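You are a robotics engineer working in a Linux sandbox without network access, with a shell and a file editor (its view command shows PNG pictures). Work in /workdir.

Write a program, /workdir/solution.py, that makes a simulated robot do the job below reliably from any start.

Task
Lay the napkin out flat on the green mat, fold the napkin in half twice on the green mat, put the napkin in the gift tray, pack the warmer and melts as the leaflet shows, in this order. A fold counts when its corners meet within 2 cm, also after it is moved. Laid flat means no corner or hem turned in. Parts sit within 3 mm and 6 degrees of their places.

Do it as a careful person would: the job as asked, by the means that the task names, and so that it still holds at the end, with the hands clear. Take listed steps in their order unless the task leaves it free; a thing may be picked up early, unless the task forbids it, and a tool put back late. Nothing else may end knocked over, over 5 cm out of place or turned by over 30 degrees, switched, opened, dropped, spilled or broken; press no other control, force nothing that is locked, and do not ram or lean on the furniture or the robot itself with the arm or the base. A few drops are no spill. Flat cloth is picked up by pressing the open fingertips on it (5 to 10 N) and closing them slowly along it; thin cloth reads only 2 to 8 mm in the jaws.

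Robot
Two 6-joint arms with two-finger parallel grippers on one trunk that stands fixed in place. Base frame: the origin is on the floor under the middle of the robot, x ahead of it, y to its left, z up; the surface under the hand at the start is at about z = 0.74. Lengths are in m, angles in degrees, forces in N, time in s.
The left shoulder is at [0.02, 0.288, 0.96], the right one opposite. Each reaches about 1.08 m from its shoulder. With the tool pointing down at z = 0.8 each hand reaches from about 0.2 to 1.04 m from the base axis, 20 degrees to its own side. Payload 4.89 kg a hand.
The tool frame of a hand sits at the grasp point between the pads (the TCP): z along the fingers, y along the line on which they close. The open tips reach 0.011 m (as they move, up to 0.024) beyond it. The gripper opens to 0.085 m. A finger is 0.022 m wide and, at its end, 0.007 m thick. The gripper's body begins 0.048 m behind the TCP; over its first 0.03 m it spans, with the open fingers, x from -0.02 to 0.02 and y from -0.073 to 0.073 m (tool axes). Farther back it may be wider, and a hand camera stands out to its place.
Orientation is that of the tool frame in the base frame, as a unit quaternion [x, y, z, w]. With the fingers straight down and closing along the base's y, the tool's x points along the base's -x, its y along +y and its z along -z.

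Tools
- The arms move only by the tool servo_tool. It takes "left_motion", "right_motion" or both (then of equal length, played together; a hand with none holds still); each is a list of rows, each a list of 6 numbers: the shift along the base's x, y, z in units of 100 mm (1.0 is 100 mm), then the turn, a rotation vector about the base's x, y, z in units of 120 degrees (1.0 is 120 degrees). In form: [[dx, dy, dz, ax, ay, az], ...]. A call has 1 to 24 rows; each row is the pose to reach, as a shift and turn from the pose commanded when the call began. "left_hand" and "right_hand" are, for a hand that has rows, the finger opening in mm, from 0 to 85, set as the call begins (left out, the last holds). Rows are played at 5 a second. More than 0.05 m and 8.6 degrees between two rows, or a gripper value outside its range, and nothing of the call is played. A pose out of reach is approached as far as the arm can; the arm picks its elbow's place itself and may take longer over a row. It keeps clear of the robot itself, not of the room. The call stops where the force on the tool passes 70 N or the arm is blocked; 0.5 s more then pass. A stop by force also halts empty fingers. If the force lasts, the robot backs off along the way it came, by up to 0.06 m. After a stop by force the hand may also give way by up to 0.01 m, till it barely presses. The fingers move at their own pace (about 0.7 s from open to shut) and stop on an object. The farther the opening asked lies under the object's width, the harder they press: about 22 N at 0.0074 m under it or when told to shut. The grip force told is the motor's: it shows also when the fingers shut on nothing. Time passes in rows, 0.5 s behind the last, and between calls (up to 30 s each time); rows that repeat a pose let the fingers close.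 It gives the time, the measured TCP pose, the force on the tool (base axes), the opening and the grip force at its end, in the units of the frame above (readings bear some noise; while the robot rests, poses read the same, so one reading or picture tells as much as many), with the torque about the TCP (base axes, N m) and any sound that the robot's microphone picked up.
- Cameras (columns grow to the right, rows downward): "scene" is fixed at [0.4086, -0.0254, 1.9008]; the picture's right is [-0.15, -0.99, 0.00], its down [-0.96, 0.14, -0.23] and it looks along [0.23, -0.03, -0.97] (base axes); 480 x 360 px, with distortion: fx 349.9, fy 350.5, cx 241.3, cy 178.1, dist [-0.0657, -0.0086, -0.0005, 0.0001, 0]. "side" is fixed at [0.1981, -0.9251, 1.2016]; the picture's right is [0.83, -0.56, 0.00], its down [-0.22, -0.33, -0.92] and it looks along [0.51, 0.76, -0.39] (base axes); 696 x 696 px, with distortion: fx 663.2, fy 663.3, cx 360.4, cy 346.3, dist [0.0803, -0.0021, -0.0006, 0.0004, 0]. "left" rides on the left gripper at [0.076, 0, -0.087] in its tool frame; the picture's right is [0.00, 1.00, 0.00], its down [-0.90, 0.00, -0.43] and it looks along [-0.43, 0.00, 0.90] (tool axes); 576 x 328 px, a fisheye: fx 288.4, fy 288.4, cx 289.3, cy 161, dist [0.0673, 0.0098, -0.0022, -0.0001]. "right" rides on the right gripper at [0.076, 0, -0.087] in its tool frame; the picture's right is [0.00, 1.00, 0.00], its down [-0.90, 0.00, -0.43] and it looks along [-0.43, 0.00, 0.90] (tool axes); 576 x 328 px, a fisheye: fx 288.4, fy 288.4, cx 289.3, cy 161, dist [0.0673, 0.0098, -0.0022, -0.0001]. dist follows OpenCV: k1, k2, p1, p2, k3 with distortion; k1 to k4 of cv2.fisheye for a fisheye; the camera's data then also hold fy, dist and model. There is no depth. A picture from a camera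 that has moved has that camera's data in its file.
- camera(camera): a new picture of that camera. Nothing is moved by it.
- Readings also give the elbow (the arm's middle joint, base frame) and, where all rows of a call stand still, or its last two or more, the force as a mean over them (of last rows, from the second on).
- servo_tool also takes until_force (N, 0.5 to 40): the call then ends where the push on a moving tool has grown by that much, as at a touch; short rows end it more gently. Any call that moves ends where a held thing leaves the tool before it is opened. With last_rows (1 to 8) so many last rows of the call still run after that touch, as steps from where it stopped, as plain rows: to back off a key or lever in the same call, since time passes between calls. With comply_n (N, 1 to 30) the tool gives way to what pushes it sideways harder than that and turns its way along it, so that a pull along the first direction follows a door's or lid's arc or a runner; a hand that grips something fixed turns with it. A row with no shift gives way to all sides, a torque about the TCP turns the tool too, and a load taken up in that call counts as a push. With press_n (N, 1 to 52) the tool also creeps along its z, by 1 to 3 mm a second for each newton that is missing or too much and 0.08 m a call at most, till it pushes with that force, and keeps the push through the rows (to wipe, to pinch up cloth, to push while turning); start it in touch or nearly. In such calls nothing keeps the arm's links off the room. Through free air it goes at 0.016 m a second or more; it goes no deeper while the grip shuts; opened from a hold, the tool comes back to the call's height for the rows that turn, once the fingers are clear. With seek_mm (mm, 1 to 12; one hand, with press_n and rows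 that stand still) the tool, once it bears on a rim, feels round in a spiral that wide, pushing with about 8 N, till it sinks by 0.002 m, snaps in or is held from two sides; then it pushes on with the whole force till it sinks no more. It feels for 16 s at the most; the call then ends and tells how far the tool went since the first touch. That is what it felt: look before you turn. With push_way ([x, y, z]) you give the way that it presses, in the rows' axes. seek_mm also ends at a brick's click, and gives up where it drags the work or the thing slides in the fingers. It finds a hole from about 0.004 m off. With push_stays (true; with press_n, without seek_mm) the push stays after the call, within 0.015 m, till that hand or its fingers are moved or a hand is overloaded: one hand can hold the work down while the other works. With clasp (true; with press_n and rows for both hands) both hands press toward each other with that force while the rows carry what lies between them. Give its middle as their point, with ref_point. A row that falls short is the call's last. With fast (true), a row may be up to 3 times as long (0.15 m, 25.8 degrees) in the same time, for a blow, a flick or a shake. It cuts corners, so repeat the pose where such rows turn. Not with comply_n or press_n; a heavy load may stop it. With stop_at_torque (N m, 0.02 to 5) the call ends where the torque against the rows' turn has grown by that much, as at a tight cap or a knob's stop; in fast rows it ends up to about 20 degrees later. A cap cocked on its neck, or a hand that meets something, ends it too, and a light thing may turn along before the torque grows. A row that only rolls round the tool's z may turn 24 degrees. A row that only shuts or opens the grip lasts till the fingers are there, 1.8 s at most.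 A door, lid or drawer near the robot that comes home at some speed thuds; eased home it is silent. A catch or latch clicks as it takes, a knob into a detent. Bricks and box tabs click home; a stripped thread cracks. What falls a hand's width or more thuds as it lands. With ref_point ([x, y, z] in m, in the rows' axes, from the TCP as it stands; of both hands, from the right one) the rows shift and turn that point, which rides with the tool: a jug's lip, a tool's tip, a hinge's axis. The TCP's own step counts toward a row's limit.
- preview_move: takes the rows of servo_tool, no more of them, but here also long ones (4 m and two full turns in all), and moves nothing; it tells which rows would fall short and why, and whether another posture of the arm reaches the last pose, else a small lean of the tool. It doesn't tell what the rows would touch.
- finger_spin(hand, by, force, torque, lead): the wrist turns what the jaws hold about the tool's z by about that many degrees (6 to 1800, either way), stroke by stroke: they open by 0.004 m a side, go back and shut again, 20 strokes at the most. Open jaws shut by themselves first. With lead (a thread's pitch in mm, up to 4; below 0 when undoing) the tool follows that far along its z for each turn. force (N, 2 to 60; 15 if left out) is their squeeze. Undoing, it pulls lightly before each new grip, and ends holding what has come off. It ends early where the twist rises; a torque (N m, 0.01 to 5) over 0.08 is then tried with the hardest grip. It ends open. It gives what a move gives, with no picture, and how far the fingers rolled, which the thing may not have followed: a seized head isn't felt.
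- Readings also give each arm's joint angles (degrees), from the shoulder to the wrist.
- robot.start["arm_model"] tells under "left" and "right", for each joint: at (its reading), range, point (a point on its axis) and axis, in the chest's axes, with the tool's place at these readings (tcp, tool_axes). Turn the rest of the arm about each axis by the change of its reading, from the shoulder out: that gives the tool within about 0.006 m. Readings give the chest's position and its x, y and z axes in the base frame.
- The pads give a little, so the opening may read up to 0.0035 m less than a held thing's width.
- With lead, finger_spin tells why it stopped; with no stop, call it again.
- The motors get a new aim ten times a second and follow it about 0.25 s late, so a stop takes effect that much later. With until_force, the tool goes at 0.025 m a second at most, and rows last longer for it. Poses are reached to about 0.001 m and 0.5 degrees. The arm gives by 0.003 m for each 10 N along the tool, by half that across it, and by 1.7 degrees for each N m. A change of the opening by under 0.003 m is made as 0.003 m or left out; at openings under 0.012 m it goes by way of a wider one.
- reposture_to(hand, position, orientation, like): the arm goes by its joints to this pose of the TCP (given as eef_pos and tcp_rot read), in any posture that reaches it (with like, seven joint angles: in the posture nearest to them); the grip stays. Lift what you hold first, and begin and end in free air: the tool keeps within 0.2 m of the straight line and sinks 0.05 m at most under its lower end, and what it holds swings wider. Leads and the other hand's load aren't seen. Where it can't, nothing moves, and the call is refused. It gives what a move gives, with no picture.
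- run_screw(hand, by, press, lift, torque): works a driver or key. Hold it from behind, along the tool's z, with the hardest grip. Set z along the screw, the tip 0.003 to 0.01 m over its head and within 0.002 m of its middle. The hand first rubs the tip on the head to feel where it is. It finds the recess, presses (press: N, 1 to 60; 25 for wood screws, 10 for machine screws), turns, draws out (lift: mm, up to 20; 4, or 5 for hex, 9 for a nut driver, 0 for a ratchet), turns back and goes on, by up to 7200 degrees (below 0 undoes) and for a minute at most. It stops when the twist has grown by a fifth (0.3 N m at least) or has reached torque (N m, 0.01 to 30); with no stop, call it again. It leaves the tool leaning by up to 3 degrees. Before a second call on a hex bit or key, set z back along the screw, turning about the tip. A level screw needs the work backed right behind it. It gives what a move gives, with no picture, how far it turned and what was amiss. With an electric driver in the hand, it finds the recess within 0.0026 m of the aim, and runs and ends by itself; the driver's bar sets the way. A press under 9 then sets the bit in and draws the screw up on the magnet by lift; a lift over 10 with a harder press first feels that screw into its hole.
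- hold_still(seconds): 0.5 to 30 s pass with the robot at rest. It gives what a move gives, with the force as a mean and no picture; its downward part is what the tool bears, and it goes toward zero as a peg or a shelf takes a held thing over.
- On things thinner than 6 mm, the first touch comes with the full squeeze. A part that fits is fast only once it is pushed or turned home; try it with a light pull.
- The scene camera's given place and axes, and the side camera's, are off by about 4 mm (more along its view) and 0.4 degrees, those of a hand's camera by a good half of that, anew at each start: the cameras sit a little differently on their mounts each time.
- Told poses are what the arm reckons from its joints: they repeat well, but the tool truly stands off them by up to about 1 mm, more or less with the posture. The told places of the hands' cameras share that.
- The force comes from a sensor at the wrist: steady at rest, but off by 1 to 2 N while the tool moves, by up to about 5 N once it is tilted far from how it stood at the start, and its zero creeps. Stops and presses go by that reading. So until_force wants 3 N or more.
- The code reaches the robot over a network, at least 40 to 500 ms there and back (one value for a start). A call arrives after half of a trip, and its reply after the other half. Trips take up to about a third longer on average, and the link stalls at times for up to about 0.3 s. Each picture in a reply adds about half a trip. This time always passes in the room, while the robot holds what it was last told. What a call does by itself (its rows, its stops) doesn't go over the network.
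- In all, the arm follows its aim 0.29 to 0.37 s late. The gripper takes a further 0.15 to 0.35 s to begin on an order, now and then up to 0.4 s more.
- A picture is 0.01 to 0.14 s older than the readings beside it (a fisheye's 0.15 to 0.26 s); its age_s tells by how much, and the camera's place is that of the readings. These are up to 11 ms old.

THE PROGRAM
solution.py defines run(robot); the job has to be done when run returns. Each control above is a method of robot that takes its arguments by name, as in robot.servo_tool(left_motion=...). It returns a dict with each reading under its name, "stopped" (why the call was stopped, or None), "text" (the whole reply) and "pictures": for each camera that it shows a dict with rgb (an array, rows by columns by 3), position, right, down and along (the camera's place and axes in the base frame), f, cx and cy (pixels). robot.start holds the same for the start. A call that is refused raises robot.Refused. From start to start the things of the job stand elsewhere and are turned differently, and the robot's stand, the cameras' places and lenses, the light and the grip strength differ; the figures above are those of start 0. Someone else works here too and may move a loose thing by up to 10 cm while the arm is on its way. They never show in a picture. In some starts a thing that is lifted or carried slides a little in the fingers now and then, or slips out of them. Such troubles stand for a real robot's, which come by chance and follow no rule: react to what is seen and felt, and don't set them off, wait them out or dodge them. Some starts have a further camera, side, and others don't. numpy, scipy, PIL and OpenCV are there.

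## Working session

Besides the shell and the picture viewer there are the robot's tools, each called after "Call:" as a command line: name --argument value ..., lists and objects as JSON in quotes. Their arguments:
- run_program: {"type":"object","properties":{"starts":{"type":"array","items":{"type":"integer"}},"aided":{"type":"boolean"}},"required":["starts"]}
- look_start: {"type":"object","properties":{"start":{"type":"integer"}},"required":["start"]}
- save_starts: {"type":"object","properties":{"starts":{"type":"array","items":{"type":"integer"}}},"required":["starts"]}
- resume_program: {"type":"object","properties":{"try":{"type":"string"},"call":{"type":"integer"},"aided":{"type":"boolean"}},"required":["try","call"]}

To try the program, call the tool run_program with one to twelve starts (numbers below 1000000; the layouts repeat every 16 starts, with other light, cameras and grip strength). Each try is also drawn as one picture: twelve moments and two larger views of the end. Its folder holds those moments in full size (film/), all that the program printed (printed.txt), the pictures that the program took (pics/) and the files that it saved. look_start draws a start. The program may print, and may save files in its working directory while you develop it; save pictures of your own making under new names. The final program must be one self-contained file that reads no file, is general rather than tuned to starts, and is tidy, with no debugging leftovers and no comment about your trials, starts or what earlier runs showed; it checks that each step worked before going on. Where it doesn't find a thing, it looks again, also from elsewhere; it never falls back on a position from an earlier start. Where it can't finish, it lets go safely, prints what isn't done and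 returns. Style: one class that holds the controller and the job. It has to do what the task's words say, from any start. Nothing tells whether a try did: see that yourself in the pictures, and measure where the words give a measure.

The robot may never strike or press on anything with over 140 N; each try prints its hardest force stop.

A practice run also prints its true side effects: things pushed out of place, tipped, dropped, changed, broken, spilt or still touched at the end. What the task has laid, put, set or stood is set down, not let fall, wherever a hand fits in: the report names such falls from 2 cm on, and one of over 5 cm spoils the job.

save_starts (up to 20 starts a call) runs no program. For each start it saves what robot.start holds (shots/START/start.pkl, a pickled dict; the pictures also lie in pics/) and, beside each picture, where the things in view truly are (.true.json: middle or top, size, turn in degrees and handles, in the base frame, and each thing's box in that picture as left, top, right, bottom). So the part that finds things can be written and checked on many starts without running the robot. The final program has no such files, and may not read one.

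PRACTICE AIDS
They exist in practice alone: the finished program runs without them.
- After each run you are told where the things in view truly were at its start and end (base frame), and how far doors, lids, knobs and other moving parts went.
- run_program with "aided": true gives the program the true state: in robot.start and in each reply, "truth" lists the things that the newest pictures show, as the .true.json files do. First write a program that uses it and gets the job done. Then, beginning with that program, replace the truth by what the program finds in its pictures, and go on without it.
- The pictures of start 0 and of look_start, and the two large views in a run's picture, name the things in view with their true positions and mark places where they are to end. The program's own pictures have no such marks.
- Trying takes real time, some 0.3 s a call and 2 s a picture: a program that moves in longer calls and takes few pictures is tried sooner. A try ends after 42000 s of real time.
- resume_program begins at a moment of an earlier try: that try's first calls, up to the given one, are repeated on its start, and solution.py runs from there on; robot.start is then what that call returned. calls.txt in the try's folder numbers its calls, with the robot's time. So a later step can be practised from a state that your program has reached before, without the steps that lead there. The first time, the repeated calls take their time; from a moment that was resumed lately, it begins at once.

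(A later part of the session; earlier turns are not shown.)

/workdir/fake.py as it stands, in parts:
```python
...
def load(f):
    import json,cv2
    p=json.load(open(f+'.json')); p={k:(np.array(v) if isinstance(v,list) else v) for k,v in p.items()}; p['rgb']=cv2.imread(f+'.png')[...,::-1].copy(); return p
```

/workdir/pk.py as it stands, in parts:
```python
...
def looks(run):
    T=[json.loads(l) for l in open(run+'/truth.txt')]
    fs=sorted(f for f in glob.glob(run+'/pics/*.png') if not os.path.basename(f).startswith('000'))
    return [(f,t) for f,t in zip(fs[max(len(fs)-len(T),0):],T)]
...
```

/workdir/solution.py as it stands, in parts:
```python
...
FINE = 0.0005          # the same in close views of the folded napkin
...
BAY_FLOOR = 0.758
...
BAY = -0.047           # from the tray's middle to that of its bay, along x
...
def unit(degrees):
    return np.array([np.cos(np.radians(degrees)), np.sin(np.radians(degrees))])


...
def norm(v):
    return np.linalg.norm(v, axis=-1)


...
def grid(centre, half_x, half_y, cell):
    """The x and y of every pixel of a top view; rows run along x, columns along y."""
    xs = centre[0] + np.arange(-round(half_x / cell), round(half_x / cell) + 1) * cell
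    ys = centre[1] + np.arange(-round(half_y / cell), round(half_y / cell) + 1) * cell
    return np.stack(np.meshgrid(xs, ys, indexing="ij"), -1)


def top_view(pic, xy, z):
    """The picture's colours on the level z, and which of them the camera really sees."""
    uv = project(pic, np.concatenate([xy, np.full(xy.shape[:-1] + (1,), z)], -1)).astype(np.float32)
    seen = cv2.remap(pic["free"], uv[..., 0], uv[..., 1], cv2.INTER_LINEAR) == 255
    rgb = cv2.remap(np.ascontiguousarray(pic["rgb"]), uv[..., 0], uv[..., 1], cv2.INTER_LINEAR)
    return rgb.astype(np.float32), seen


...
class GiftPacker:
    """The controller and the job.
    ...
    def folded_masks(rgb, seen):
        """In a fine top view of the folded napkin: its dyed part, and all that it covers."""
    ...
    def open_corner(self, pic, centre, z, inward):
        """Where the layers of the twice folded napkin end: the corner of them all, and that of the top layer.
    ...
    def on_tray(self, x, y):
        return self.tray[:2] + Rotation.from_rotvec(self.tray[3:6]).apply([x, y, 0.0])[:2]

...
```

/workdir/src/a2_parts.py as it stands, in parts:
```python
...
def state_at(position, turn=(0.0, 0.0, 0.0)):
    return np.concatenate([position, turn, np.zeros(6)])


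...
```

```bash
cd /workdir
for s in 101 103 109; do grep -A7 -E "N[0-9]+ fetched" runs/060_start$s/log.txt | grep -v "look\|TEXT" | cut -c1-210 | head -14; grep -B3 -E "N[0-9]+ fetched" runs/060_start$s/log.txt | grep "right_hand': 0" | cut -c1-200; echo; done; cat pk.py | head -40
```

```text
[1300s c431.4] N55 fetched  TRUE open 0.24 top 0.795 [[-173, -264, 32], [-161, -295, 55], [-165, -256, 22], [-182, -274, 21]]
[1307s c432.5]    servo_tool {'right_motion': 1}  |r [0.6625, -0.0593, 0.7844][-45.0, 0.0, 0.0] F[0.0, 1.4, 8.5] w0.0015 g0.7
[1322s c435.0]    servo_tool {'left_motion': 1, 'left_hand': 36.0, 'right_motion': 1, 'right_hand': 36.0}  |l [0.6784, 0.5201, 1.0003][-0.0, -0.0, -0.0] F[-0.3, 0.0, 0.8] w0.036 g0.0 |r [0.6625, -0.0593, 0.785]
[1325s c436.2]    servo_tool {'left_motion': 2, 'right_motion': 2}  |l [0.6783, 0.5201, 1.0004][-0.0, -0.0, -0.0] F[-0.2, -0.2, 0.7] w0.036 g0.0 |r [0.6613, -0.0599, 0.8447][-45.0, 0.0, 0.0] F[-0.4, 0.7, 0.2] w
[1325s c436.2] SHORT right [-0.001, -0.001, -0.005, 0.0, 0.0, 0.0]
[1327s c438.6]    servo_tool {'left_motion': 8, 'left_hand': 85.0, 'right_motion': 8, 'right_hand': 85.0}  |l [0.6878, 0.2701, 1.1696][-0.0, 0.0, 0.0] F[-0.6, 0.2, 0.4] w0.0848 g0.0 |r [0.6277, -0.1899, 1.0001]
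[1330s c441.0]    servo_tool {'left_motion': 8}  |l [0.6782, 0.5201, 1.0001][0.0, 0.0, 0.0] F[-0.3, -0.5, 1.1] w0.0848 g0.1
--
[1389s c456.5] N56 fetched  TRUE open 0.23 top 0.786 [[-174, -263, 31], [-182, -283, 42], [-165, -256, 21], [-182, -274, 20]]
[1395s c457.6]    servo_tool {'right_motion': 1}  |r [0.6528, -0.0881, 0.7845][-45.0, 0.0, 0.0] F[-0.5, 0.3, 8.8] w0.002 g4.7
[1403s c459.1]    servo_tool {'right_motion': 4}  |r [0.6519, -0.0879, 0.8961][-45.0, 0.0, -0.0] F[-0.1, 0.8, 0.6] w0.002 g3.8
[1403s c459.1] SHORT right [-0.001, 0.0, -0.004, 0.0, -0.194, -0.167]
[1411s c460.6]    servo_tool {'left_motion': 1, 'left_hand': 36.0}  |l [0.6783, 0.5198, 1.0002][0.0, -0.0, 0.0] F[0.3, -0.1, 0.8] w0.0364 g0.1
[1415s c461.6]    servo_tool {'left_motion': 1}  |l [0.6783, 0.5198, 1.0002][0.0, -0.0, 0.0] F[0.2, 0.3, 0.4] w0.0364 g0.0
[1297s c431.4]    servo_tool {'press_n': 9, 'right_motion': 1, 'right_hand': 0.0}  |r [0.6625, -0.0593, 0.7844][-45.0, 0.0, 0.0] F[-0.2, 1.7, 8.5] w0.0015 g1.2
[1386s c456.5]    servo_tool {'press_n': 9, 'right_motion': 1, 'right_hand': 0.0}  |r [0.6528, -0.0881, 0.7845][-45.0, 0.0, 0.0] F[-0.6, 0.1, 8.7] w0.002 g4.7

[2172s c660.7] N68 fetched  TRUE open 0.23 top 0.783 [[-188, -264, 28], [-186, -275, 24], [-197, -278, 25], [-191, -273, 21]]
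[2187s c664.3]    servo_tool {'left_motion': 1, 'left_hand': 36.0, 'right_motion': 1, 'right_hand': 36.0}  |l [0.5778, 0.4185, 0.9997][0.0, 0.0, 0.0] F[-0.4, -0.1, 0.7] w0.036 g0.0 |r [0.5392, -0.1925, 0.7849][
[2192s c665.6]    servo_tool {'left_motion': 2, 'right_motion': 2}  |l [0.5779, 0.4185, 0.9997][0.0, 0.0, 0.0] F[-0.6, -0.2, 0.5] w0.036 g0.2 |r [0.5383, -0.1921, 0.8457][-45.0, 0.0, 0.0] F[-0.2, -0.9, -0.9] w0
[2192s c665.6] SHORT right [-0.001, 0.0, -0.004, 0.0, 0.256, 0.019]
[2193s c668.1]    servo_tool {'left_motion': 8, 'left_hand': 85.0, 'right_motion': 8, 'right_hand': 85.0}  |l [0.5877, 0.1674, 1.1698][0.0, -0.0, -0.0] F[-0.5, 0.4, 0.7] w0.0851 g0.1 |r [0.5284, -0.2918, 0.9997
[2196s c671.0]    servo_tool {'left_motion': 8}  |l [0.5775, 0.4186, 1.0009][0.0, 0.0, -0.0] F[-0.1, 0.0, 0.8] w0.0851 g0.0
[2198s c673.6]    servo_tool {'right_motion': 4}  |r [0.5386, -0.3912, 1.0995][0.0, 0.0, -0.0] F[-0.3, -0.3, -0.6] w0.0848 g0.1
--
[2261s c688.7] N69 fetched  TRUE open 0.23 top 0.792 [[-186, -264, 31], [-182, -270, 27], [-185, -276, 52], [-190, -273, 23]]
[2273s c691.2]    servo_tool {'right_motion': 4}  |r [0.5424, -0.1692, 0.8967][-45.0, 0.0, 0.0] F[0.1, -0.8, -1.0] w0.0029 g6.3
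[2282s c692.9]    servo_tool {'left_motion': 1, 'left_hand': 36.0}  |l [0.5779, 0.4185, 1.0008][0.0, 0.0, 0.0] F[-0.4, 0.2, 0.8] w0.0355 g0.0
[2287s c694.0]    servo_tool {'left_motion': 1}  |l [0.5779, 0.4185, 1.0008][0.0, 0.0, 0.0] F[-0.4, 0.2, 0.4] w0.0355 g0.0
[2293s c695.1]    servo_tool {'left_motion': 1}  |l [0.5781, 0.4184, 0.9997][0.0, 0.0, 0.0] F[-0.1, 0.1, 0.5] w0.0355 g0.0
[2318s c700.3]    servo_tool {'right_motion': 21}  |r [0.7481, 0.0684, 0.7789][-45.0, -0.0, -0.0] F[-0.4, -0.6, 0.4] w0.0029 g6.2
[2166s c660.7]    servo_tool {'press_n': 9, 'right_motion': 1, 'right_hand': 0.0}  |r [0.5393, -0.1926, 0.7841][-45.0, -0.0, -0.0] F[-2.2, -1.2, 9.8] w0.0016 g42.1
[2255s c688.7]    servo_tool {'press_n': 9, 'right_motion': 1, 'right_hand': 0.0}  |r [0.5438, -0.1687, 0.7843][-45.0, 0.0, 0.0] F[-0.6, -1.0, 7.9] w0.0032 g9.0

[1229s c378.0] N47 fetched  TRUE open 0.22 top 0.796 [[-181, -279, 22], [-184, -296, 24], [-181, -281, 27], [-168, -318, 56]]
[1235s c379.3]    servo_tool {'right_motion': 1}  |r [0.5179, -0.0739, 0.7844][-45.0, 0.0, 0.0] F[-0.3, 0.9, 9.1] w0.0027 g4.3
[1244s c380.9]    servo_tool {'right_motion': 4}  |r [0.5165, -0.0743, 0.896][-45.0, -0.0, 0.0] F[-0.5, 0.9, -0.7] w0.0016 g37.6
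[1244s c380.9] SHORT right [-0.001, -0.0, -0.004, -0.106, -0.449, -0.186]
[1249s c382.5]    servo_tool {'left_motion': 1, 'left_hand': 36.0}  |l [0.5276, 0.5196, 0.9994][0.0, -0.0, 0.0] F[-0.8, -0.4, 0.1] w0.0359 g0.0
[1253s c383.4]    servo_tool {'left_motion': 1}  |l [0.5276, 0.5196, 0.9994][0.0, -0.0, 0.0] F[-0.8, -0.6, 0.2] w0.0359 g0.0
[1256s c384.4]    servo_tool {'left_motion': 1}  |l [0.5276, 0.5196, 0.9994][0.0, -0.0, 0.0] F[-0.8, -0.5, 0.2] w0.0359 g0.0
[1278s c389.5]    servo_tool {'right_motion': 21}  |r [0.6986, 0.1696, 0.7787][-45.0, -0.0, 0.0] F[-0.6, -0.3, -0.8] w0.0016 g38.1
--
[2486s c728.7] N97 fetched  TRUE open 0.23 top 0.788 [[-187, -283, 23], [-190, -283, 25], [-186, -283, 33], [-178, -297, 48]]
[2501s c731.6]    servo_tool {'left_motion': 1, 'left_hand': 36.0, 'right_motion': 1, 'right_hand': 36.0}  |l [0.528, 0.52, 1.0][-0.0, -0.0, -0.0] F[-0.7, -0.7, -0.6] w0.0367 g0.1 |r [0.5056, -0.0728, 0.7848][-
[2505s c732.8]    servo_tool {'left_motion': 2, 'right_motion': 2}  |l [0.528, 0.52, 0.9999][-0.0, -0.0, -0.0] F[-0.6, -0.6, -0.6] w0.0367 g0.0 |r [0.5049, -0.0732, 0.8455][-45.0, 0.0, 0.0] F[-0.7, 0.8, -0.1] w
[2505s c732.8] SHORT right [-0.001, -0.0, -0.004, 0.0, 0.15, 0.062]
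[2507s c735.2]    servo_tool {'left_motion': 8, 'left_hand': 85.0, 'right_motion': 8, 'right_hand': 85.0}  |l [0.5376, 0.2695, 1.17][-0.0, 0.0, 0.0] F[-0.6, -0.5, -1.1] w0.0853 g0.0 |r [0.4784, -0.1902, 1.0001]
[1225s c378.0]    servo_tool {'press_n': 9, 'right_motion': 1, 'right_hand': 0.0}  |r [0.5179, -0.0739, 0.7844][-45.0, 0.0, 0.0] F[-0.4, 0.5, 9.1] w0.0027 g4.0
[2483s c728.7]    servo_tool {'press_n': 9, 'right_motion': 1, 'right_hand': 0.0}  |r [0.5056, -0.0725, 0.7842][-45.0, 0.0, 0.0] F[0.1, 0.0, 9.8] w0.0003 g37.9
[2570s c753.4]    servo_tool {'press_n': 9, 'right_motion': 1, 'right_hand': 0.0}  |r [0.5015, -0.0726, 0.7843][-45.0, 0.0, 0.0] F[-1.8, 0.1, 9.9] w0.0008 g2.2
[2660s c779.1]    servo_tool {'press_n': 9, 'right_motion': 1, 'right_hand': 0.0}  |r [0.5015, -0.0723, 0.7842][-45.0, 0.0, 0.0] F[-1.6, -0.6, 10.0] w0.0019 g7.6

import numpy as np, cv2, json, glob, os
from PIL import Image
def load(path):
    p=json.load(open(path[:-4]+'.json'))
    for k in ('position','right','down','along','dist'): p[k]=np.array(p[k],float)
    p['rgb']=np.array(Image.open(path).convert('RGB')); p.setdefault('model','pinhole'); return p
def looks(run):
    T=[json.loads(l) for l in open(run+'/truth.txt')]
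    fs=sorted(f for f in glob.glob(run+'/pics/*.png') if not os.path.basename(f).startswith('000'))
    return [(f,t) for f,t in zip(fs[max(len(fs)-len(T),0):],T)]
def things(t): return {x['name']+('_top' if 'top' in x else ''):x for x in (t['truth'] or [])}
```

```bash
cd /workdir && grep -E "N[0-9]+ (abandon|swept)|STOP" runs/060_start10[478]/log.txt runs/060_start111/log.txt | cut -c1-260 | head -30; grep -B12 -E "N[0-9]+ abandon" runs/060_start104/log.txt | grep -v "look\|TEXT" | cut -c1-250 | head -30
```

```text
runs/060_start104/log.txt:[750s c252.0] N13 swept 0.002 0.0032  TRUE open 0.45 top 0.784 [[135, 48, 7], [135, 56, 6], [-158, 42, 44], [-158, 35, 29]]
runs/060_start104/log.txt:[1006s c315.3] N24 swept 0.0056 0.0076  TRUE open 0.19 top 0.772 [[153, 46, 3], [154, 52, 4], [156, 48, 5], [142, 52, 7]]
runs/060_start104/log.txt:[1244s c404.6]    servo_tool {'until_force': 4, 'right_motion': 16} STOP stopped in row 13 (right hand): the force on the tool changed by as much as was asked; the commanded pose now lies on the row's line, as far along as the tool go
runs/060_start104/log.txt:[2071s c616.5] N56 abandon  TRUE open 0.86 top 0.765 [[-208, 162, 1], [-204, -136, 16], [114, -146, 8], [116, 152, 1]]
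runs/060_start104/log.txt:[2260s c681.0] N61 abandon  TRUE open 0.87 top 0.76 [[-179, -166, 1], [153, -141, 18], [155, 135, 5], [-180, 130, 1]]
runs/060_start104/log.txt:[2519s c768.3] N69 swept 0.002 0.0028  TRUE open 0.45 top 0.767 [[135, 36, 9], [117, 39, 27], [-151, 45, 21], [-164, 40, 12]]
runs/060_start104/log.txt:[2742s c831.7] N80 swept 0.0099 0.0071  TRUE open 0.18 top 0.773 [[143, 42, 5], [141, 46, 4], [146, 37, 7], [128, 42, 9]]
runs/060_start107/log.txt:[234s c112.9] N5 abandon  TRUE open 0.42 top 0.773 [[18, -30, 1], [-147, 60, 1], [18, -13, 1], [238, 113, 18]]
runs/060_start107/log.txt:[737s c252.2] N16 swept 0.0024 0.0096  TRUE open 0.45 top 0.769 [[129, 62, 15], [-161, 3, 24], [-163, 34, 4], [123, 23, 1]]
runs/060_start107/log.txt:[2689s c781.9] N54 swept 0.0024 0.01  TRUE open 0.45 top 0.768 [[135, 59, 1], [-163, 44, 14], [-166, 39, 2], [109, 22, 1]]
runs/060_start108/log.txt:[715s c224.6] N13 swept 0.0027 0.0027  TRUE open 0.44 top 0.769 [[132, 17, 4], [128, 27, 10], [-163, 19, 17], [-159, 8, 9]]
runs/060_start108/log.txt:[1851s c505.8]    servo_tool {'press_n': 5, 'left_motion': 1, 'left_hand': 0.0, 'right_motion': 1, 'right_hand': 0.0} STOP stopped in row 1 (left hand): the force on the tool passed its limit at 74 N (the readings are from after the s
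runs/060_start108/log.txt:[1866s c507.1] N38 swept 0.0027 0.0027  TRUE open 0.46 top 0.765 [[-174, 18, 7], [-160, 12, 10], [138, 9, 2], [127, 14, 11]]
runs/060_start111/log.txt:[975s c298.9] N15 swept 0.0065 0.004  TRUE open 0.46 top 0.766 [[133, 45, 14], [-166, 48, 13], [-158, 41, 2], [128, 52, 8]]
runs/060_start111/log.txt:[1234s c368.6] N26 swept 0.0115 0.0058  TRUE open 0.2 top 0.775 [[152, 43, 6], [174, 31, 7], [172, 28, 11], [145, 49, 2]]
runs/060_start111/log.txt:[1524s c482.2]    servo_tool {'until_force': 4, 'right_motion': 15} STOP stopped in row 13 (right hand): the force on the tool changed by as much as was asked; the commanded pose now lies on the row's line, as far along as the tool go
runs/060_start111/log.txt:[2378s c692.9]    servo_tool {'left_motion': 14, 'right_motion': 14} STOP stopped in row 14 (right hand): the held thing left the tool; the commanded pose is now the measured one |l [0.7694, 0.2847, 1.0968][-46.0, 0.0, 0.0] F[-0.5, -0
runs/060_start111/log.txt:[2382s c692.9] N58 abandon  TRUE open 0.11 top 1.098 [[-42, 150, 358], [44, 151, 61], [13, 112, 1], [-43, 59, 41]]
[2044s c603.5] shear 17
[2044s c603.5] N54 SEEN 0 0.1 0.2 0.2 0.7 [326 314 332 317] 0.011 area 0.1060 TRUE open 0.93 top 0.756 [[-209, 179, 1], [-203, -150, 16], [109, -161, 8], [114, 168, 1]]
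[2047s c608.0]    servo_tool {'left_motion': 12, 'left_hand': 38.0, 'right_motion': 12, 'right_hand': 38.0}  |l [0.7399, 0.155, 0.8376][-2.0, -0.0, 0.0] F[-0.5, 0.6, 0.7] w0.0377 g0.2 |r [0.4648, 0.1657, 0.8382][-2.0, -0.0, -0.0] F[-0.1, -0.1, 0.3] w
[2048s c608.0] N55 tips [[111, -164], [111, 173], [-207, 179], [-201, -157]]  TRUE open 0.93 top 0.756 [[-209, 179, 1], [-203, -150, 16], [109, -161, 8], [114, 168, 1]]
[2050s c610.6]    servo_tool {'left_motion': 4, 'right_motion': 4}  |l [0.7407, 0.1545, 0.7685][-1.0, -0.0, -0.0] F[-0.3, 0.6, 0.7] w0.0377 g0.0 |r [0.4657, 0.1599, 0.7679][-2.0, -0.0, -0.0] F[0.3, -0.1, 0.0] w0.0377 g0.1
[2053s c612.0]    servo_tool {'press_n': 6, 'left_motion': 3, 'right_motion': 3}  |l [0.741, 0.1547, 0.7637][-1.0, 0.0, -0.0] F[-0.1, 0.5, 2.3] w0.0377 g0.4 |r [0.4657, 0.1602, 0.7638][-2.0, -0.0, -0.0] F[0.0, -0.2, 5.5] w0.0377 g0.4
[2056s c613.5]    servo_tool {'press_n': 6, 'left_motion': 3, 'right_motion': 3}  |l [0.7411, 0.1547, 0.7636][-1.0, 0.0, -0.0] F[-1.5, 1.2, 6.9] w0.0379 g0.6 |r [0.4657, 0.1602, 0.7638][-2.0, -0.0, -0.0] F[0.5, 0.1, 4.8] w0.0377 g0.1
[2067s c616.5]    servo_tool {'press_n': 6, 'left_motion': 1, 'left_hand': 0.0, 'right_motion': 1, 'right_hand': 0.0}  |l [0.7411, 0.155, 0.7649][-1.0, 0.0, -0.0] F[-0.9, 0.8, 5.2] w0.0015 g39.8 |r [0.4653, 0.1605, 0.7649][-2.0, 0.0, 0.0] F[0.5, 1.2,
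[2071s c616.5] N56 abandon  TRUE open 0.86 top 0.765 [[-208, 162, 1], [-204, -136, 16], [114, -146, 8], [116, 152, 1]]
--
[2223s c666.1] shear -12
[2223s c666.1] N59 SEEN 0 0.5 0.3 0.7 0.2 [326 331 317 330] 0.011 area 0.1081 TRUE open 0.94 top 0.756 [[-175, -181, 1], [155, -153, 16], [149, 158, 11], [-183, 146, 1]]
[2225s c669.7]    servo_tool {'left_motion': 11, 'left_hand': 38.0, 'right_motion': 11, 'right_hand': 38.0}  |l [0.7848, 0.1503, 0.8376][3.0, 0.0, 0.0] F[-1.4, 0.3, 0.3] w0.0379 g0.0 |r [0.4946, 0.1333, 0.8374][3.0, -0.0, -0.0] F[0.0, 0.4, 0.3] w0.03
[2226s c669.7] N60 tips [[157, -161], [153, 164], [-180, 143], [-170, -181]]  TRUE open 0.94 top 0.756 [[-175, -181, 1], [155, -153, 16], [149, 158, 11], [-183, 146, 1]]
[2228s c672.3]    servo_tool {'left_motion': 4, 'right_motion': 4}  |l [0.7851, 0.1497, 0.7682][3.0, 0.0, 0.0] F[0.1, 0.8, 1.3] w0.0379 g0.1 |r [0.4943, 0.1322, 0.7678][3.0, 0.0, -0.0] F[0.3, 0.8, 1.0] w0.0377 g0.1
[2230s c673.8]    servo_tool {'press_n': 6, 'left_motion': 3, 'right_motion': 3}  |l [0.7852, 0.1497, 0.7656][3.0, 0.0, 0.0] F[0.2, 0.9, 1.1] w0.0379 g0.0 |r [0.4947, 0.1319, 0.7639][3.0, 0.0, -0.0] F[0.5, 0.3, 0.9] w0.0377 g0.1
[2234s c675.2]    servo_tool {'press_n': 6, 'left_motion': 3, 'right_motion': 3}  |l [0.7851, 0.1496, 0.7638][3.0, 0.0, 0.0] F[-0.9, 1.5, 5.0] w0.0384 g0.1 |r [0.4949, 0.1321, 0.7636][3.0, 0.0, -0.0] F[-0.6, -0.5, 6.9] w0.0379 g1.3
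[2256s c681.0]    servo_tool {'press_n': 6, 'left_motion': 1, 'left_hand': 0.0, 'right_motion': 1, 'right_hand': 0.0}  |l [0.7854, 0.1495, 0.7652][4.0, 0.0, -0.0] F[1.0, -0.1, 6.1] w0.002 g10.8 |r [0.4949, 0.1322, 0.7652][3.0, 0.0, 0.0] F[0.0, 1.2, 6
[2260s c681.0] N61 abandon  TRUE open 0.87 top 0.76 [[-179, -166, 1], [153, -141, 18], [155, 135, 5], [-180, 130, 1]]
```

```bash
cd /workdir && ls -t *.py | head -30; grep -l open_corner *.py; cat $(grep -l open_corner *.py | grep -v solution | xargs ls -t | head -1); grep calib runs/060_start101/log.txt
```

```text
t12.py
solution.py
ga.py
z4.py
ws.py
cz.py
z3.py
t11.py
z2.py
t9.py
sg.py
ie7.py
ie6.py
f1b.py
f1.py
ie5.py
pf.py
tv.py
ds2.py
sw3.py
t10.py
hl.py
sw2.py
gt.py
ie4.py
ie3.py
ie2.py
ie.py
sw.py
dv.py
ie6.py
ie7.py
solution.py
import pickle,sys,time,numpy as np,solution as S
from solution import *
from dv import load
D=pickle.load(open('ds2.pkl','rb')); ims=[]
for o in D:
    if o['kind'] not in(1,2): continue
    c,p=load(o); N=[]; c.note=N.append
    r=c.open_corner(p,c.mat+(-.113,-.355),S.BAY_FLOOR+.002,-45); print(N[0].split('flap')[1].replace('extent',''),end=' ')
    if o['run'] in('053_03','053_08') and len(ims)<8:
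        xy=c.mat+(-.113,-.355)+grid((0,0),.14,.14,FINE)@np.array([unit(-90),unit(0)]); rgb,seen=top_view(p,xy,S.BAY_FLOOR+.002)
        d,m=c.folded_masks(rgb,seen); im=rgb.astype(np.uint8); im[m&~ndimage.binary_erosion(m,iterations=2)]=(0,255,0); im[d&~ndimage.binary_erosion(d,iterations=2)]=(0,0,255); ims.append(cv2.resize(im[...,::-1],(380,380)))
cv2.imwrite('v/ie7.png',np.vstack([np.hstack(ims[:4]),np.hstack(ims[4:])]))
[19s c21.2] calib right [732.1, -105.5, 0.0, 0.0, 0.0, -5.5, 0.2, 1.0, 1.9, 0.8, -2.0, -2.5] 0.9295557154405207
[36s c42.4] calib left [731.9, -106.1, 0.0, 0.0, 0.0, 0.6, -0.7, 1.9, 1.7, 3.5, 0.0, -1.0] 0.9481294613750302
[880s c292.0] calib right [732.0, -105.5, 0.0, 0.0, 0.0, -5.1, 0.0, 0.0, 0.0, 0.0, 0.0, 0.0] 0.9304131635281335
```

```bash
cd /workdir && cat > ds3.py <<'P'
# tray looks (overhead + slanted) with truth
import re,glob,pickle,numpy as np,pk,solution as S
out=[]
for d in sorted(sum((glob.glob(f'runs/{r}_*') for r in ('054','056','057','060')),[])):
    L=pk.looks(d); err=tray=None; n=None; spoiled=False; cyc=0
    for l in open(d+'/log.txt'):
        m=re.search(r'calib right (\[.*\])',l)
        if m:
            v=np.array(eval(m.group(1)))/1000; tray=S.state_at(v[:3],v[3:6])
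            if err is None: err=v[6:]
        m=re.search(r'look (\w+) (\d+)',l)
        if m: n=int(m.group(2))
        if ' stowed ' in l: spoiled=False; cyc+=1
        if re.search(r'N\d+ (flat pressed|hem [BCF] )',l): spoiled=True
        if re.search(r'N\d+ stagger',l) and not spoiled:
            f,t=L[n-1]
            if t['cam']!='right': continue
            C=np.array([x for x in t['truth'] if x['name']=='napkin'][0]['own_corners'])
            aside=t['right'][0][1]-tray[1]
            out.append(dict(run=d[5:8]+'_'+d[-3:],cyc=cyc,n=n,f=f,t=t,err=err,tray=tray,C=C,aside=aside))
pickle.dump(out,open('ds3.pkl','wb')); print(len(out),len({(o['run'],o['cyc']) for o in out}))
P
python3 ds3.py; cat dv.py | head -20
```

```text
import pickle,sys,numpy as np,cv2,rc,solution as S
D=pickle.load(open('ds.pkl','rb'))
def load(o):
    c=S.GiftPacker.__new__(S.GiftPacker); c.camera_errors=o['err']; p=rc.pic(c,o['f'],o['t']); return c,p
if __name__=='__main__':
    kind=int(sys.argv[2]); ims=[]
    for o in D:
        if o['kind']!=kind or o['run'][:3] not in sys.argv[3:]: continue
        c,p=load(o); C=o['C']/1000; mid=c.mat+C[0,:2]-(0.075,0.075) if kind==2 else c.mat+(-.113,-.355)
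        xy=S.grid(mid,0.12,0.12,0.001); rgb,_=S.top_view(p,xy,S.TABLE+(0.004 if kind==2 else 0.022)); im=np.ascontiguousarray(rgb.astype(np.uint8)[::-1,::-1,::-1])
        for k,q in enumerate(C): 
            u=(120-(c.mat+q[:2]-mid)*1000).astype(int); cv2.circle(im,(int(u[1]),int(u[0])),1,((255,0,0),(255,255,0),(0,255,255),(255,255,255))[k],-1)
        Dm=np.linalg.norm(o['C'][:,None]-o['C'],axis=-1).max()
        cv2.putText(im,f"{o['run']} {Dm:.0f}",(2,236),0,0.45,(255,255,255),1); ims.append(im)
    while len(ims)%6: ims.append(ims[0]*0)
    cv2.imwrite(sys.argv[1],np.vstack([np.hstack(ims[k:k+6]) for k in range(0,len(ims),6)]))Traceback (most recent call last):
  File "/workdir/ds3.py", line 19, in <module>
    aside=t['right'][0][1]-tray[1]
                           ~~~~^^^
TypeError: 'NoneType' object is not subscriptable
```

```bash
cd /workdir && cat rc.py | head -20; for d in runs/054_* runs/056_*; do grep -c "calib right" $d/log.txt; done | tr '\n' ' '; ls -d runs/05[0-5]* | cut -c6-8 | uniq -c; grep -h calib runs/054_*/log.txt | head -3
```

```text
import re,glob,ast,json,numpy as np,pk,solution as S
# raised corners: survey tips against hover tips
def ctl(d):
    c=S.GiftPacker.__new__(S.GiftPacker); c.camera_errors={}
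    for l in open(d+'/log.txt'):
        m=re.search(r'calib (\w+) (\[.*\])',l)
        if m and m.group(1) not in c.camera_errors: c.camera_errors[m.group(1)]=np.array(ast.literal_eval(m.group(2)))[6:]/1000
    return c
def pic(c,f,t):
    p=pk.load(f); h=t['cam']; c.mat=np.array(t['mat']); c.pose=lambda k: np.array(t[k][0]); c.width=lambda k: t[k][1]
    return c.unmasked(h,p)
if __name__=='__main__':
  rows=[]
  for d in sorted(glob.glob('runs/03[47]_*')):
    c=ctl(d); L=pk.looks(d); last=None; sv=None
    for l in open(d+'/log.txt'):
        m=re.search(r'look (\w+) (\d+)',l)
        if m: last=int(m.group(2))
        if ' SEEN 0' in l: sv=last
        m=re.search(r' tips (\[\[.*?\]\]).*TRUE.*(\[\[.*\]\])',l)
0 3 3 3 3 1 3 3 3 3 3 4 1      12 050
     12 051
      3 052
     12 053
      1 054
      1 055
```

```bash
cd /workdir && sed -i "s/('054','056','057','060')/('056','057','060')/" ds3.py && python3 ds3.py && cat > ie8.py <<'P'
import pickle,numpy as np,cv2,rc,solution as S
from solution import *
from itertools import combinations as cb
D=pickle.load(open('ds3.pkl','rb')); rows=[]
for o in D:
    c=GiftPacker.__new__(GiftPacker); c.camera_errors={'right':o['err']}; c.tray=o['tray']; c.note=lambda *a:0
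    p=rc.pic(c,o['f'],o['t']); turn=np.degrees(c.tray[5]); inward=turn-45; A=np.array([unit(inward-45),unit(inward+45)]); centre=c.on_tray(BAY,0)
    if abs(o['aside'])>0.02: continue
    xy=centre+grid((0.0,0.0),0.14,0.14,FINE)@A; rgb,seen=top_view(p,xy,BAY_FLOOR+0.002); m=c.folded_masks(rgb,seen)
    e=c.open_corner(p,centre,BAY_FLOOR+0.002,inward)
    if m is None or e is None: continue
    dyed,mask=m; P=(xy[mask]-e[0])@A.T*1000; Pd=(xy[dyed]-e[0])@A.T*1000
    T=(o['C'][:,:2]-e[0])@A.T*1000; z=(o['C'][:,2]-BAY_FLOOR)*1000
    ext=[np.percentile(P[(P[:,1-k]>8)&(P[:,1-k]<40),k],99.7) for k in (0,1)]
    notch=P.sum(1).min(); top=(e[1]-e[0])@A.T*1000
    rows.append((o['run'],o['cyc'],T,z,ext,notch,top))
    print(o['run'],o['cyc'],'2D %2.0f'%max(norm(a-b) for a,b in cb(T,2)),'notch %4.1f true %4.1f'%(notch,T.sum(1).min()),'top %4.1f %4.1f'%tuple(top),'ext %3.0f %3.0f'%tuple(ext),'K %3.0f %3.0f'%tuple(2*np.array(ext)-T.mean(0)*2),' '.join('(%3.0f,%3.0f,%2.0f)'%(*t,h) for t,h in zip(T,z)))
pickle.dump(rows,open('ie8.pkl','wb'))
P
python3 ie8.py
```

```text
150 28
056_113 1 2D 19 notch  4.5 true  2.8 top 18.0 -0.0 ext 180 175 K 346 340 (  1, 11, 1) ( 12,  3, 2) ( -2,  5, 8) ( 16, -0,13)
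056_113 1 2D 19 notch  6.0 true  4.8 top 13.5  0.5 ext 180 171 K 342 333 ( 10,  9, 1) ( 17,  3, 1) ( -2,  7, 7) ( 12,  2,14)
056_114 1 2D 26 notch  9.5 true  2.3 top 22.0  2.5 ext 164 174 K 314 339 (  5,  1, 6) (  8,  4,15) ( 21,  4,13) ( -5,  7, 1)
056_114 1 2D 14 notch 10.5 true  2.8 top  6.5  6.5 ext 160 174 K 313 337 (  4,  1, 5) (  6,  5,14) (  9,  9,15) ( -5,  7, 1)
056_115 1 2D 23 notch 13.0 true  9.6 top 19.5 -0.0 ext 172 180 K 329 342 (  2,  7,11) ( 16,  2,15) ( -1, 17, 1) ( 12,  9, 2)
056_115 1 2D 13 notch 10.0 true  7.1 top  8.5 -0.0 ext 172 177 K 332 336 (  1,  6, 9) (  7,  4,17) (  4, 15, 1) ( 14,  8, 1)
056_116 1 2D 19 notch  5.5 true  5.1 top 17.0  0.0 ext 176 179 K 338 348 ( 19, -1,11) (  4,  9, 5) (  1,  4, 5) (  3,  7, 1)
056_116 1 2D 12 notch  9.0 true  8.1 top  8.5  2.0 ext 174 178 K 336 345 ( 10,  1,14) (  2, 10, 2) (  6,  2, 4) (  7,  5, 1)
056_118 1 2D 19 notch  1.5 true -0.6 top 20.0  0.5 ext 169 176 K 328 339 ( -1,  0, 3) (  2,  5, 1) ( 17,  7,17) (  0, 11, 3)
056_118 1 2D 12 notch  3.5 true  0.5 top 10.5  0.5 ext 167 176 K 329 338 (  0,  0, 3) (  3,  5, 1) (  7, 10,19) (  0, 12, 2)
056_119 1 2D 22 notch  6.5 true  4.3 top 24.5  0.0 ext 176 175 K 327 338 ( 10, 10,24) ( 22,  3,27) ( -0,  5, 1) ( 18,  6,10)
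056_119 1 2D 18 notch  5.0 true  2.3 top  8.0  1.5 ext 169 174 K 323 338 (  6,  8,20) (  7,  3,21) ( -0,  3, 1) ( 18,  6, 6)
056_119 1 2D 19 notch  4.0 true  0.8 top  5.5  1.0 ext 168 174 K 323 339 (  5,  7,20) (  5,  3,20) ( -1,  2, 1) ( 18,  5, 6)
056_120 1 2D 17 notch 13.0 true  8.4 top 13.0  0.0 ext 171 174 K 335 334 (  1,  9,13) (  2, 11,12) ( 12,  0,11) ( -2, 10, 1)
056_121 1 2D 18 notch 13.0 true 11.4 top  3.0  9.0 ext 161 175 K 304 337 (  1, 11,15) ( 16,  1, 1) ( 15,  1, 5) (  6, 14,12)
056_121 1 2D 16 notch  9.0 true  6.4 top  3.0  5.0 ext 160 174 K 304 340 (  1,  6,12) ( 15,  1, 1) ( 14, -0, 5) (  2, 11,10)
056_122 1 2D 18 notch 13.5 true 13.2 top 14.0  1.5 ext 172 172 K 318 339 (  7,  7,15) ( 23, -1, 1) (  9,  5, 1) ( 13,  2,16)
056_122 1 2D 21 notch 11.0 true  7.7 top  5.0  3.5 ext 167 173 K 316 338 (  3,  7,14) ( 22, -1, 1) (  8,  5, 1) (  3,  5,16)
056_123 1 2D 17 notch  8.5 true  4.7 top 14.5 -0.0 ext 171 175 K 331 338 (  9,  7, 1) (  2, 12, 1) ( 13, -0,15) ( -2,  7,10)
056_123 1 2D 13 notch 14.0 true  8.2 top 10.0  0.0 ext 176 175 K 338 332 ( 10,  9, 1) (  8, 13, 1) (  9,  3,14) ( -2, 10,10)
056_123 2 2D 41 notch 10.0 true  7.5 top 35.0  0.0 ext 189 174 K 349 341 ( 36, -6,11) ( -0,  9, 2) ( -2, 10, 9) ( 24,  1, 3)
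056_123 2 2D 30 notch 12.5 true  8.5 top 23.5 -0.0 ext 184 175 K 345 340 ( 24, -2,12) (  0, 10, 2) ( -3, 11, 9) ( 22,  1, 2)
056_123 2 2D 20 notch 13.0 true  9.5 top 10.5  2.0 ext 173 175 K 338 334 ( 12,  2,14) ( -0, 12, 2) ( -4, 14, 8) ( 10,  4, 1)
056_123 2 2D 16 notch 11.5 true  8.5 top  7.0  3.0 ext 172 175 K 338 334 (  8,  3,15) (  0, 11, 1) ( -5, 13, 7) (  7,  4, 1)
057_103 1 2D 17 notch 12.0 true 10.0 top 22.5  8.0 ext 164 180 K 305 345 (  5,  5, 1) ( 10,  3, 1) (  7, 11,13) ( 21, 10,13)
057_103 1 2D  9 notch  8.0 true 15.5 top  6.0 16.0 ext 157 195 K 305 361 (  3, 13, 1) (  7, 11, 1) (  2, 19, 8) (  5, 18,15)
057_103 1 2D  8 notch  9.5 true 18.0 top  5.5 12.5 ext 159 192 K 307 357 (  5, 13, 0) (  8, 10, 1) (  2, 16, 9) (  5, 15,15)
057_103 1 2D  8 notch  9.0 true 18.0 top  5.5 12.5 ext 158 192 K 307 357 (  5, 13, 0) (  8, 10, 1) (  2, 16, 9) (  5, 15,15)
057_103 1 2D  8 notch 10.5 true 17.5 top  5.5 12.0 ext 158 192 K 306 357 (  5, 13, 0) (  8, 10, 1) (  2, 16, 9) (  5, 15,15)
057_103 1 2D  8 notch 11.0 true 17.5 top  5.5 12.0 ext 158 192 K 306 358 (  5, 12, 0) (  8,  9, 1) (  2, 15, 9) (  5, 14,15)
057_103 1 2D  8 notch 10.5 true 18.0 top  5.5 12.5 ext 158 192 K 305 357 (  5, 13, 0) (  8, 10, 1) (  2, 16, 9) (  5, 15,15)
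057_114 1 2D 10 notch  3.0 true  2.5 top  0.5  5.0 ext 159 175 K 314 333 (  3, 13, 1) (  4,  9, 1) ( -0,  3, 7) (  1,  7, 7)
057_114 1 2D 10 notch  3.0 true  2.5 top  0.5  5.0 ext 159 175 K 315 333 (  3, 13, 1) (  4,  9, 1) ( -0,  3, 7) (  1,  7, 7)
057_118 1 2D 31 notch  6.0 true  4.1 top 30.5  0.0 ext 176 171 K 331 335 (  0,  4, 5) ( -1,  7, 4) ( 29, -1, 8) ( 13,  6,10)
057_118 1 2D 18 notch  4.0 true  2.6 top 17.5  1.0 ext 172 170 K 330 334 (  0,  2, 5) ( -2,  5, 4) ( 16,  2,11) ( 12,  4, 9)
057_118 1 2D  9 notch  5.0 true  3.1 top 10.0  0.0 ext 168 168 K 330 326 (  0,  3, 5) ( -1,  5, 4) (  8,  7,12) (  6,  7, 8)
057_118 1 2D  9 notch  5.0 true  3.1 top 10.0  0.0 ext 169 168 K 331 326 (  0,  3, 5) ( -1,  5, 4) (  8,  7,12) (  6,  7, 8)
057_120 1 2D 44 notch 16.5 true 13.7 top 36.0  0.0 ext 186 174 K 337 346 ( 36,-10,14) ( -1, 14, 4) ( 16, -1, 2) ( 18, -2,10)
057_120 1 2D 29 notch 18.5 true 16.2 top 21.5  0.0 ext 178 178 K 334 338 ( 21,  1,15) ( -1, 20, 4) ( 15,  5, 1) (  8,  8,11)
057_120 1 2D 21 notch 11.0 true  9.2 top  7.5  0.0 ext 172 178 K 330 342 (  8,  2,15) ( -1, 18, 4) ( 14,  4, 2) (  4,  5,11)
057_120 1 2D 21 notch 11.0 true  9.2 top  7.5  0.0 ext 172 178 K 331 342 (  8,  2,15) ( -1, 18, 4) ( 14,  4, 2) (  4,  5,11)
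057_120 1 2D 21 notch 12.5 true 10.2 top  9.0  0.0 ext 173 178 K 331 341 (  9,  2,15) (  0, 18, 4) ( 15,  4, 2) (  5,  5,11)
057_120 1 2D 21 notch 11.0 true  9.7 top  7.5  0.0 ext 172 178 K 329 342 (  9,  2,15) ( -0, 18, 4) ( 15,  4, 2) (  5,  5,11)
057_120 1 2D 21 notch 11.0 true  9.2 top  7.5  0.0 ext 172 178 K 331 342 (  8,  2,15) ( -1, 18, 4) ( 14,  4, 2) (  4,  5,11)
057_123 1 2D 11 notch  5.5 true  3.9 top  2.5  6.0 ext 171 165 K 332 321 ( 10,  2, 1) ( -1,  5,13) (  1,  6,22) (  9,  6, 1)
057_123 1 2D 11 notch  6.0 true  3.9 top  3.0  5.5 ext 171 165 K 332 321 ( 10,  2, 1) ( -1,  5,13) (  1,  6,22) (  9,  6, 1)
060_100 1 2D 36 notch  7.0 true -0.8 top  2.5 23.5 ext 160 169 K 284 331 (  4, -5, 5) ( 26, 24, 6) ( 20, -4, 1) ( 21, -3, 6)
060_100 1 2D 29 notch 19.5 true 12.2 top  6.5 24.5 ext 160 183 K 288 335 (  4,  8, 7) ( 23, 30, 4) ( 20, 11, 1) ( 21, 11, 3)
060_100 1 2D 28 notch 18.0 true 11.7 top  5.5 22.5 ext 160 182 K 288 334 (  4,  7, 6) ( 22, 29, 4) ( 20, 10, 1) ( 20, 10, 3)
060_100 1 2D 28 notch 17.5 true 11.2 top  6.0 21.5 ext 161 182 K 288 335 (  4,  7, 6) ( 23, 28, 4) ( 21, 10, 1) ( 21, 10, 3)
060_101 1 2D 41 notch 16.0 true 13.5 top 34.5 -0.0 ext 185 166 K 333 325 ( 20,  4,11) ( 35, -2,14) ( -2, 15, 8) ( 18, -2, 2)
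060_101 1 2D 29 notch 13.0 true 11.0 top 23.0 -0.0 ext 180 162 K 332 320 ( 18,  1,11) ( 24, -2,14) ( -1, 12, 8) ( 17, -5, 2)
060_101 1 2D 25 notch 15.0 true 14.0 top 11.5  0.5 ext 177 173 K 337 334 (  7,  8, 9) ( 14,  4,14) ( -2, 16, 2) ( 16, -1, 1)
060_101 1 2D 25 notch 14.0 true 12.1 top  8.5 -0.0 ext 175 174 K 336 333 (  4,  8, 6) ( 10,  5,14) ( -3, 17, 3) ( 15,  0, 1)
060_101 1 2D 25 notch 14.0 true 12.1 top  8.5 -0.0 ext 175 174 K 336 333 (  4,  8, 6) ( 10,  5,14) ( -3, 17, 3) ( 15,  0, 1)
060_102 1 2D 15 notch 10.0 true  8.7 top 13.5  0.5 ext 164 173 K 311 340 ( 11,  1, 5) ( 11,  2, 4) ( 12,  2,16) ( -1, 10,15)
060_102 1 2D 21 notch  7.5 true  5.2 top  5.0  1.0 ext 164 174 K 316 341 ( 13, -0, 4) ( 14,  1, 3) (  3,  2,13) ( -5, 11,11)
060_102 1 2D 21 notch  8.0 true  5.7 top  5.0  1.0 ext 165 174 K 316 341 ( 14, -0, 4) ( 15,  1, 3) (  4,  2,13) ( -4, 11,11)
060_103 1 2D 13 notch  5.5 true  4.6 top 15.5  3.0 ext 170 170 K 329 333 (  2,  2, 8) (  3,  5,10) ( 15,  3, 9) (  3,  4, 4)
060_103 1 2D  6 notch  4.0 true  4.1 top  7.0  6.5 ext 169 171 K 331 333 (  2,  2, 7) (  2,  5, 8) (  6,  7, 8) (  4,  4, 5)
060_103 1 2D  6 notch  5.0 true  4.1 top  6.0  6.5 ext 169 171 K 330 333 (  2,  2, 7) (  2,  5, 8) (  6,  7, 8) (  4,  4, 5)
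060_104 1 2D 14 notch  6.5 true  5.4 top  2.5  6.5 ext 159 178 K 307 347 (  3,  6, 4) (  5,  1, 4) (  2,  7, 7) ( 16,  7, 8)
060_104 1 2D 14 notch  6.5 true  5.9 top  3.0  6.5 ext 160 178 K 306 346 (  3,  6, 4) (  5,  1, 4) (  2,  7, 7) ( 16,  7, 8)
060_106 1 2D 13 notch  6.0 true  4.7 top -0.0 10.5 ext 161 176 K 314 340 (  8,  3, 1) (  8,  2, 2) ( -1,  6, 1) (  1, 13, 5)
060_106 1 2D 13 notch  6.5 true  5.7 top  0.0 11.0 ext 161 177 K 313 340 (  8,  3, 1) (  8,  2, 2) ( -1,  6, 1) (  1, 13, 5)
060_109 1 2D 17 notch  4.5 true  4.5 top 18.5  3.5 ext 163 178 K 316 345 (  1,  5, 4) (  2,  3, 5) (  1, 10, 9) ( 17,  4,17)
060_109 1 2D  6 notch  6.0 true  5.0 top  7.0  6.0 ext 160 179 K 313 347 (  2,  5, 3) (  2,  3, 4) (  0,  8, 8) (  6,  7,18)
060_109 1 2D  6 notch  5.5 true  5.0 top  7.0  5.5 ext 160 179 K 313 347 (  3,  4, 3) (  3,  2, 4) (  1,  7, 8) (  7,  6,18)
060_109 3 2D 25 notch  3.5 true  2.2 top 26.5  1.5 ext 163 177 K 309 348 (  1,  4, 4) (  2,  0, 5) (  7,  5,17) ( 26,  2,18)
060_109 3 2D 13 notch  4.5 true  4.7 top 14.0  5.5 ext 160 181 K 308 352 (  3,  5, 4) (  4,  1, 5) (  2,  8,15) ( 15,  7,20)
060_109 3 2D 11 notch  5.5 true  4.7 top 10.5  6.0 ext 159 181 K 307 353 (  4,  5, 4) (  4,  1, 5) (  1,  8,13) ( 12,  8,21)
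060_109 3 2D 11 notch  5.0 true  4.2 top 10.0  6.0 ext 159 180 K 309 351 (  4,  5, 4) (  4,  1, 5) (  1,  8,13) ( 12,  8,21)
060_110 1 2D 43 notch  9.0 true  3.1 top 37.5 -0.0 ext 182 169 K 318 343 ( 31, -5, 9) ( 37, -5,13) ( -4,  7, 6) ( 29, -7, 2)
060_110 1 2D 43 notch  9.0 true  3.6 top 38.5  0.0 ext 183 168 K 317 341 ( 32, -5, 9) ( 38, -5,13) ( -3,  7, 6) ( 30, -7, 2)
060_110 3 2D 22 notch 11.5 true  7.1 top 25.5  4.0 ext 160 178 K 308 344 ( -5, 12, 1) ( 17,  8,16) ( 11, -0,15) (  0,  7, 6)
060_110 3 2D 13 notch  4.0 true  1.6 top 11.5  4.5 ext 153 178 K 308 340 ( -5, 12, 1) (  4, 10,18) (  1,  1,11) ( -3,  9, 5)
060_110 3 2D 11 notch  2.5 true -0.4 top 11.0  5.0 ext 156 177 K 310 338 ( -1, 11, 1) (  4, 10,20) ( -1,  0,10) (  0,  8, 4)
060_110 3 2D 11 notch  2.5 true -0.4 top 11.0  5.0 ext 156 177 K 309 338 ( -1, 11, 1) (  4, 10,20) ( -1,  0,10) (  0,  8, 4)
060_111 1 2D 27 notch 15.5 true 11.6 top  1.5 19.5 ext 172 190 K 332 361 ( 13,  4, 7) ( -2, 15,13) (  0, 20,19) ( 14, -3, 5)
060_111 1 2D 17 notch  8.0 true  6.6 top  2.5  6.5 ext 173 176 K 332 343 ( 13,  5, 4) ( -1,  8,11) (  2,  8,17) ( 14, -1, 2)
060_111 1 2D 17 notch  8.0 true  6.6 top  2.5  6.5 ext 173 177 K 332 344 ( 13,  5, 4) ( -1,  8,11) (  2,  8,17) ( 14, -1, 2)
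060_112 1 2D 23 notch  3.0 true -4.0 top 18.5  5.5 ext 159 173 K 313 335 ( -5,  1, 1) ( 17,  8,18) (  2, 14,16) ( -4,  1, 3)
060_112 1 2D 13 notch  5.5 true -3.0 top  8.5  4.0 ext 156 172 K 311 336 ( -3, -0, 1) (  8,  6,20) ( -2, 10,12) ( -3, -0, 3)
060_112 1 2D 13 notch  6.0 true -2.0 top  8.5  4.5 ext 156 173 K 311 336 ( -3,  1, 1) (  8,  7,20) ( -2, 11,12) ( -3,  1, 3)
```

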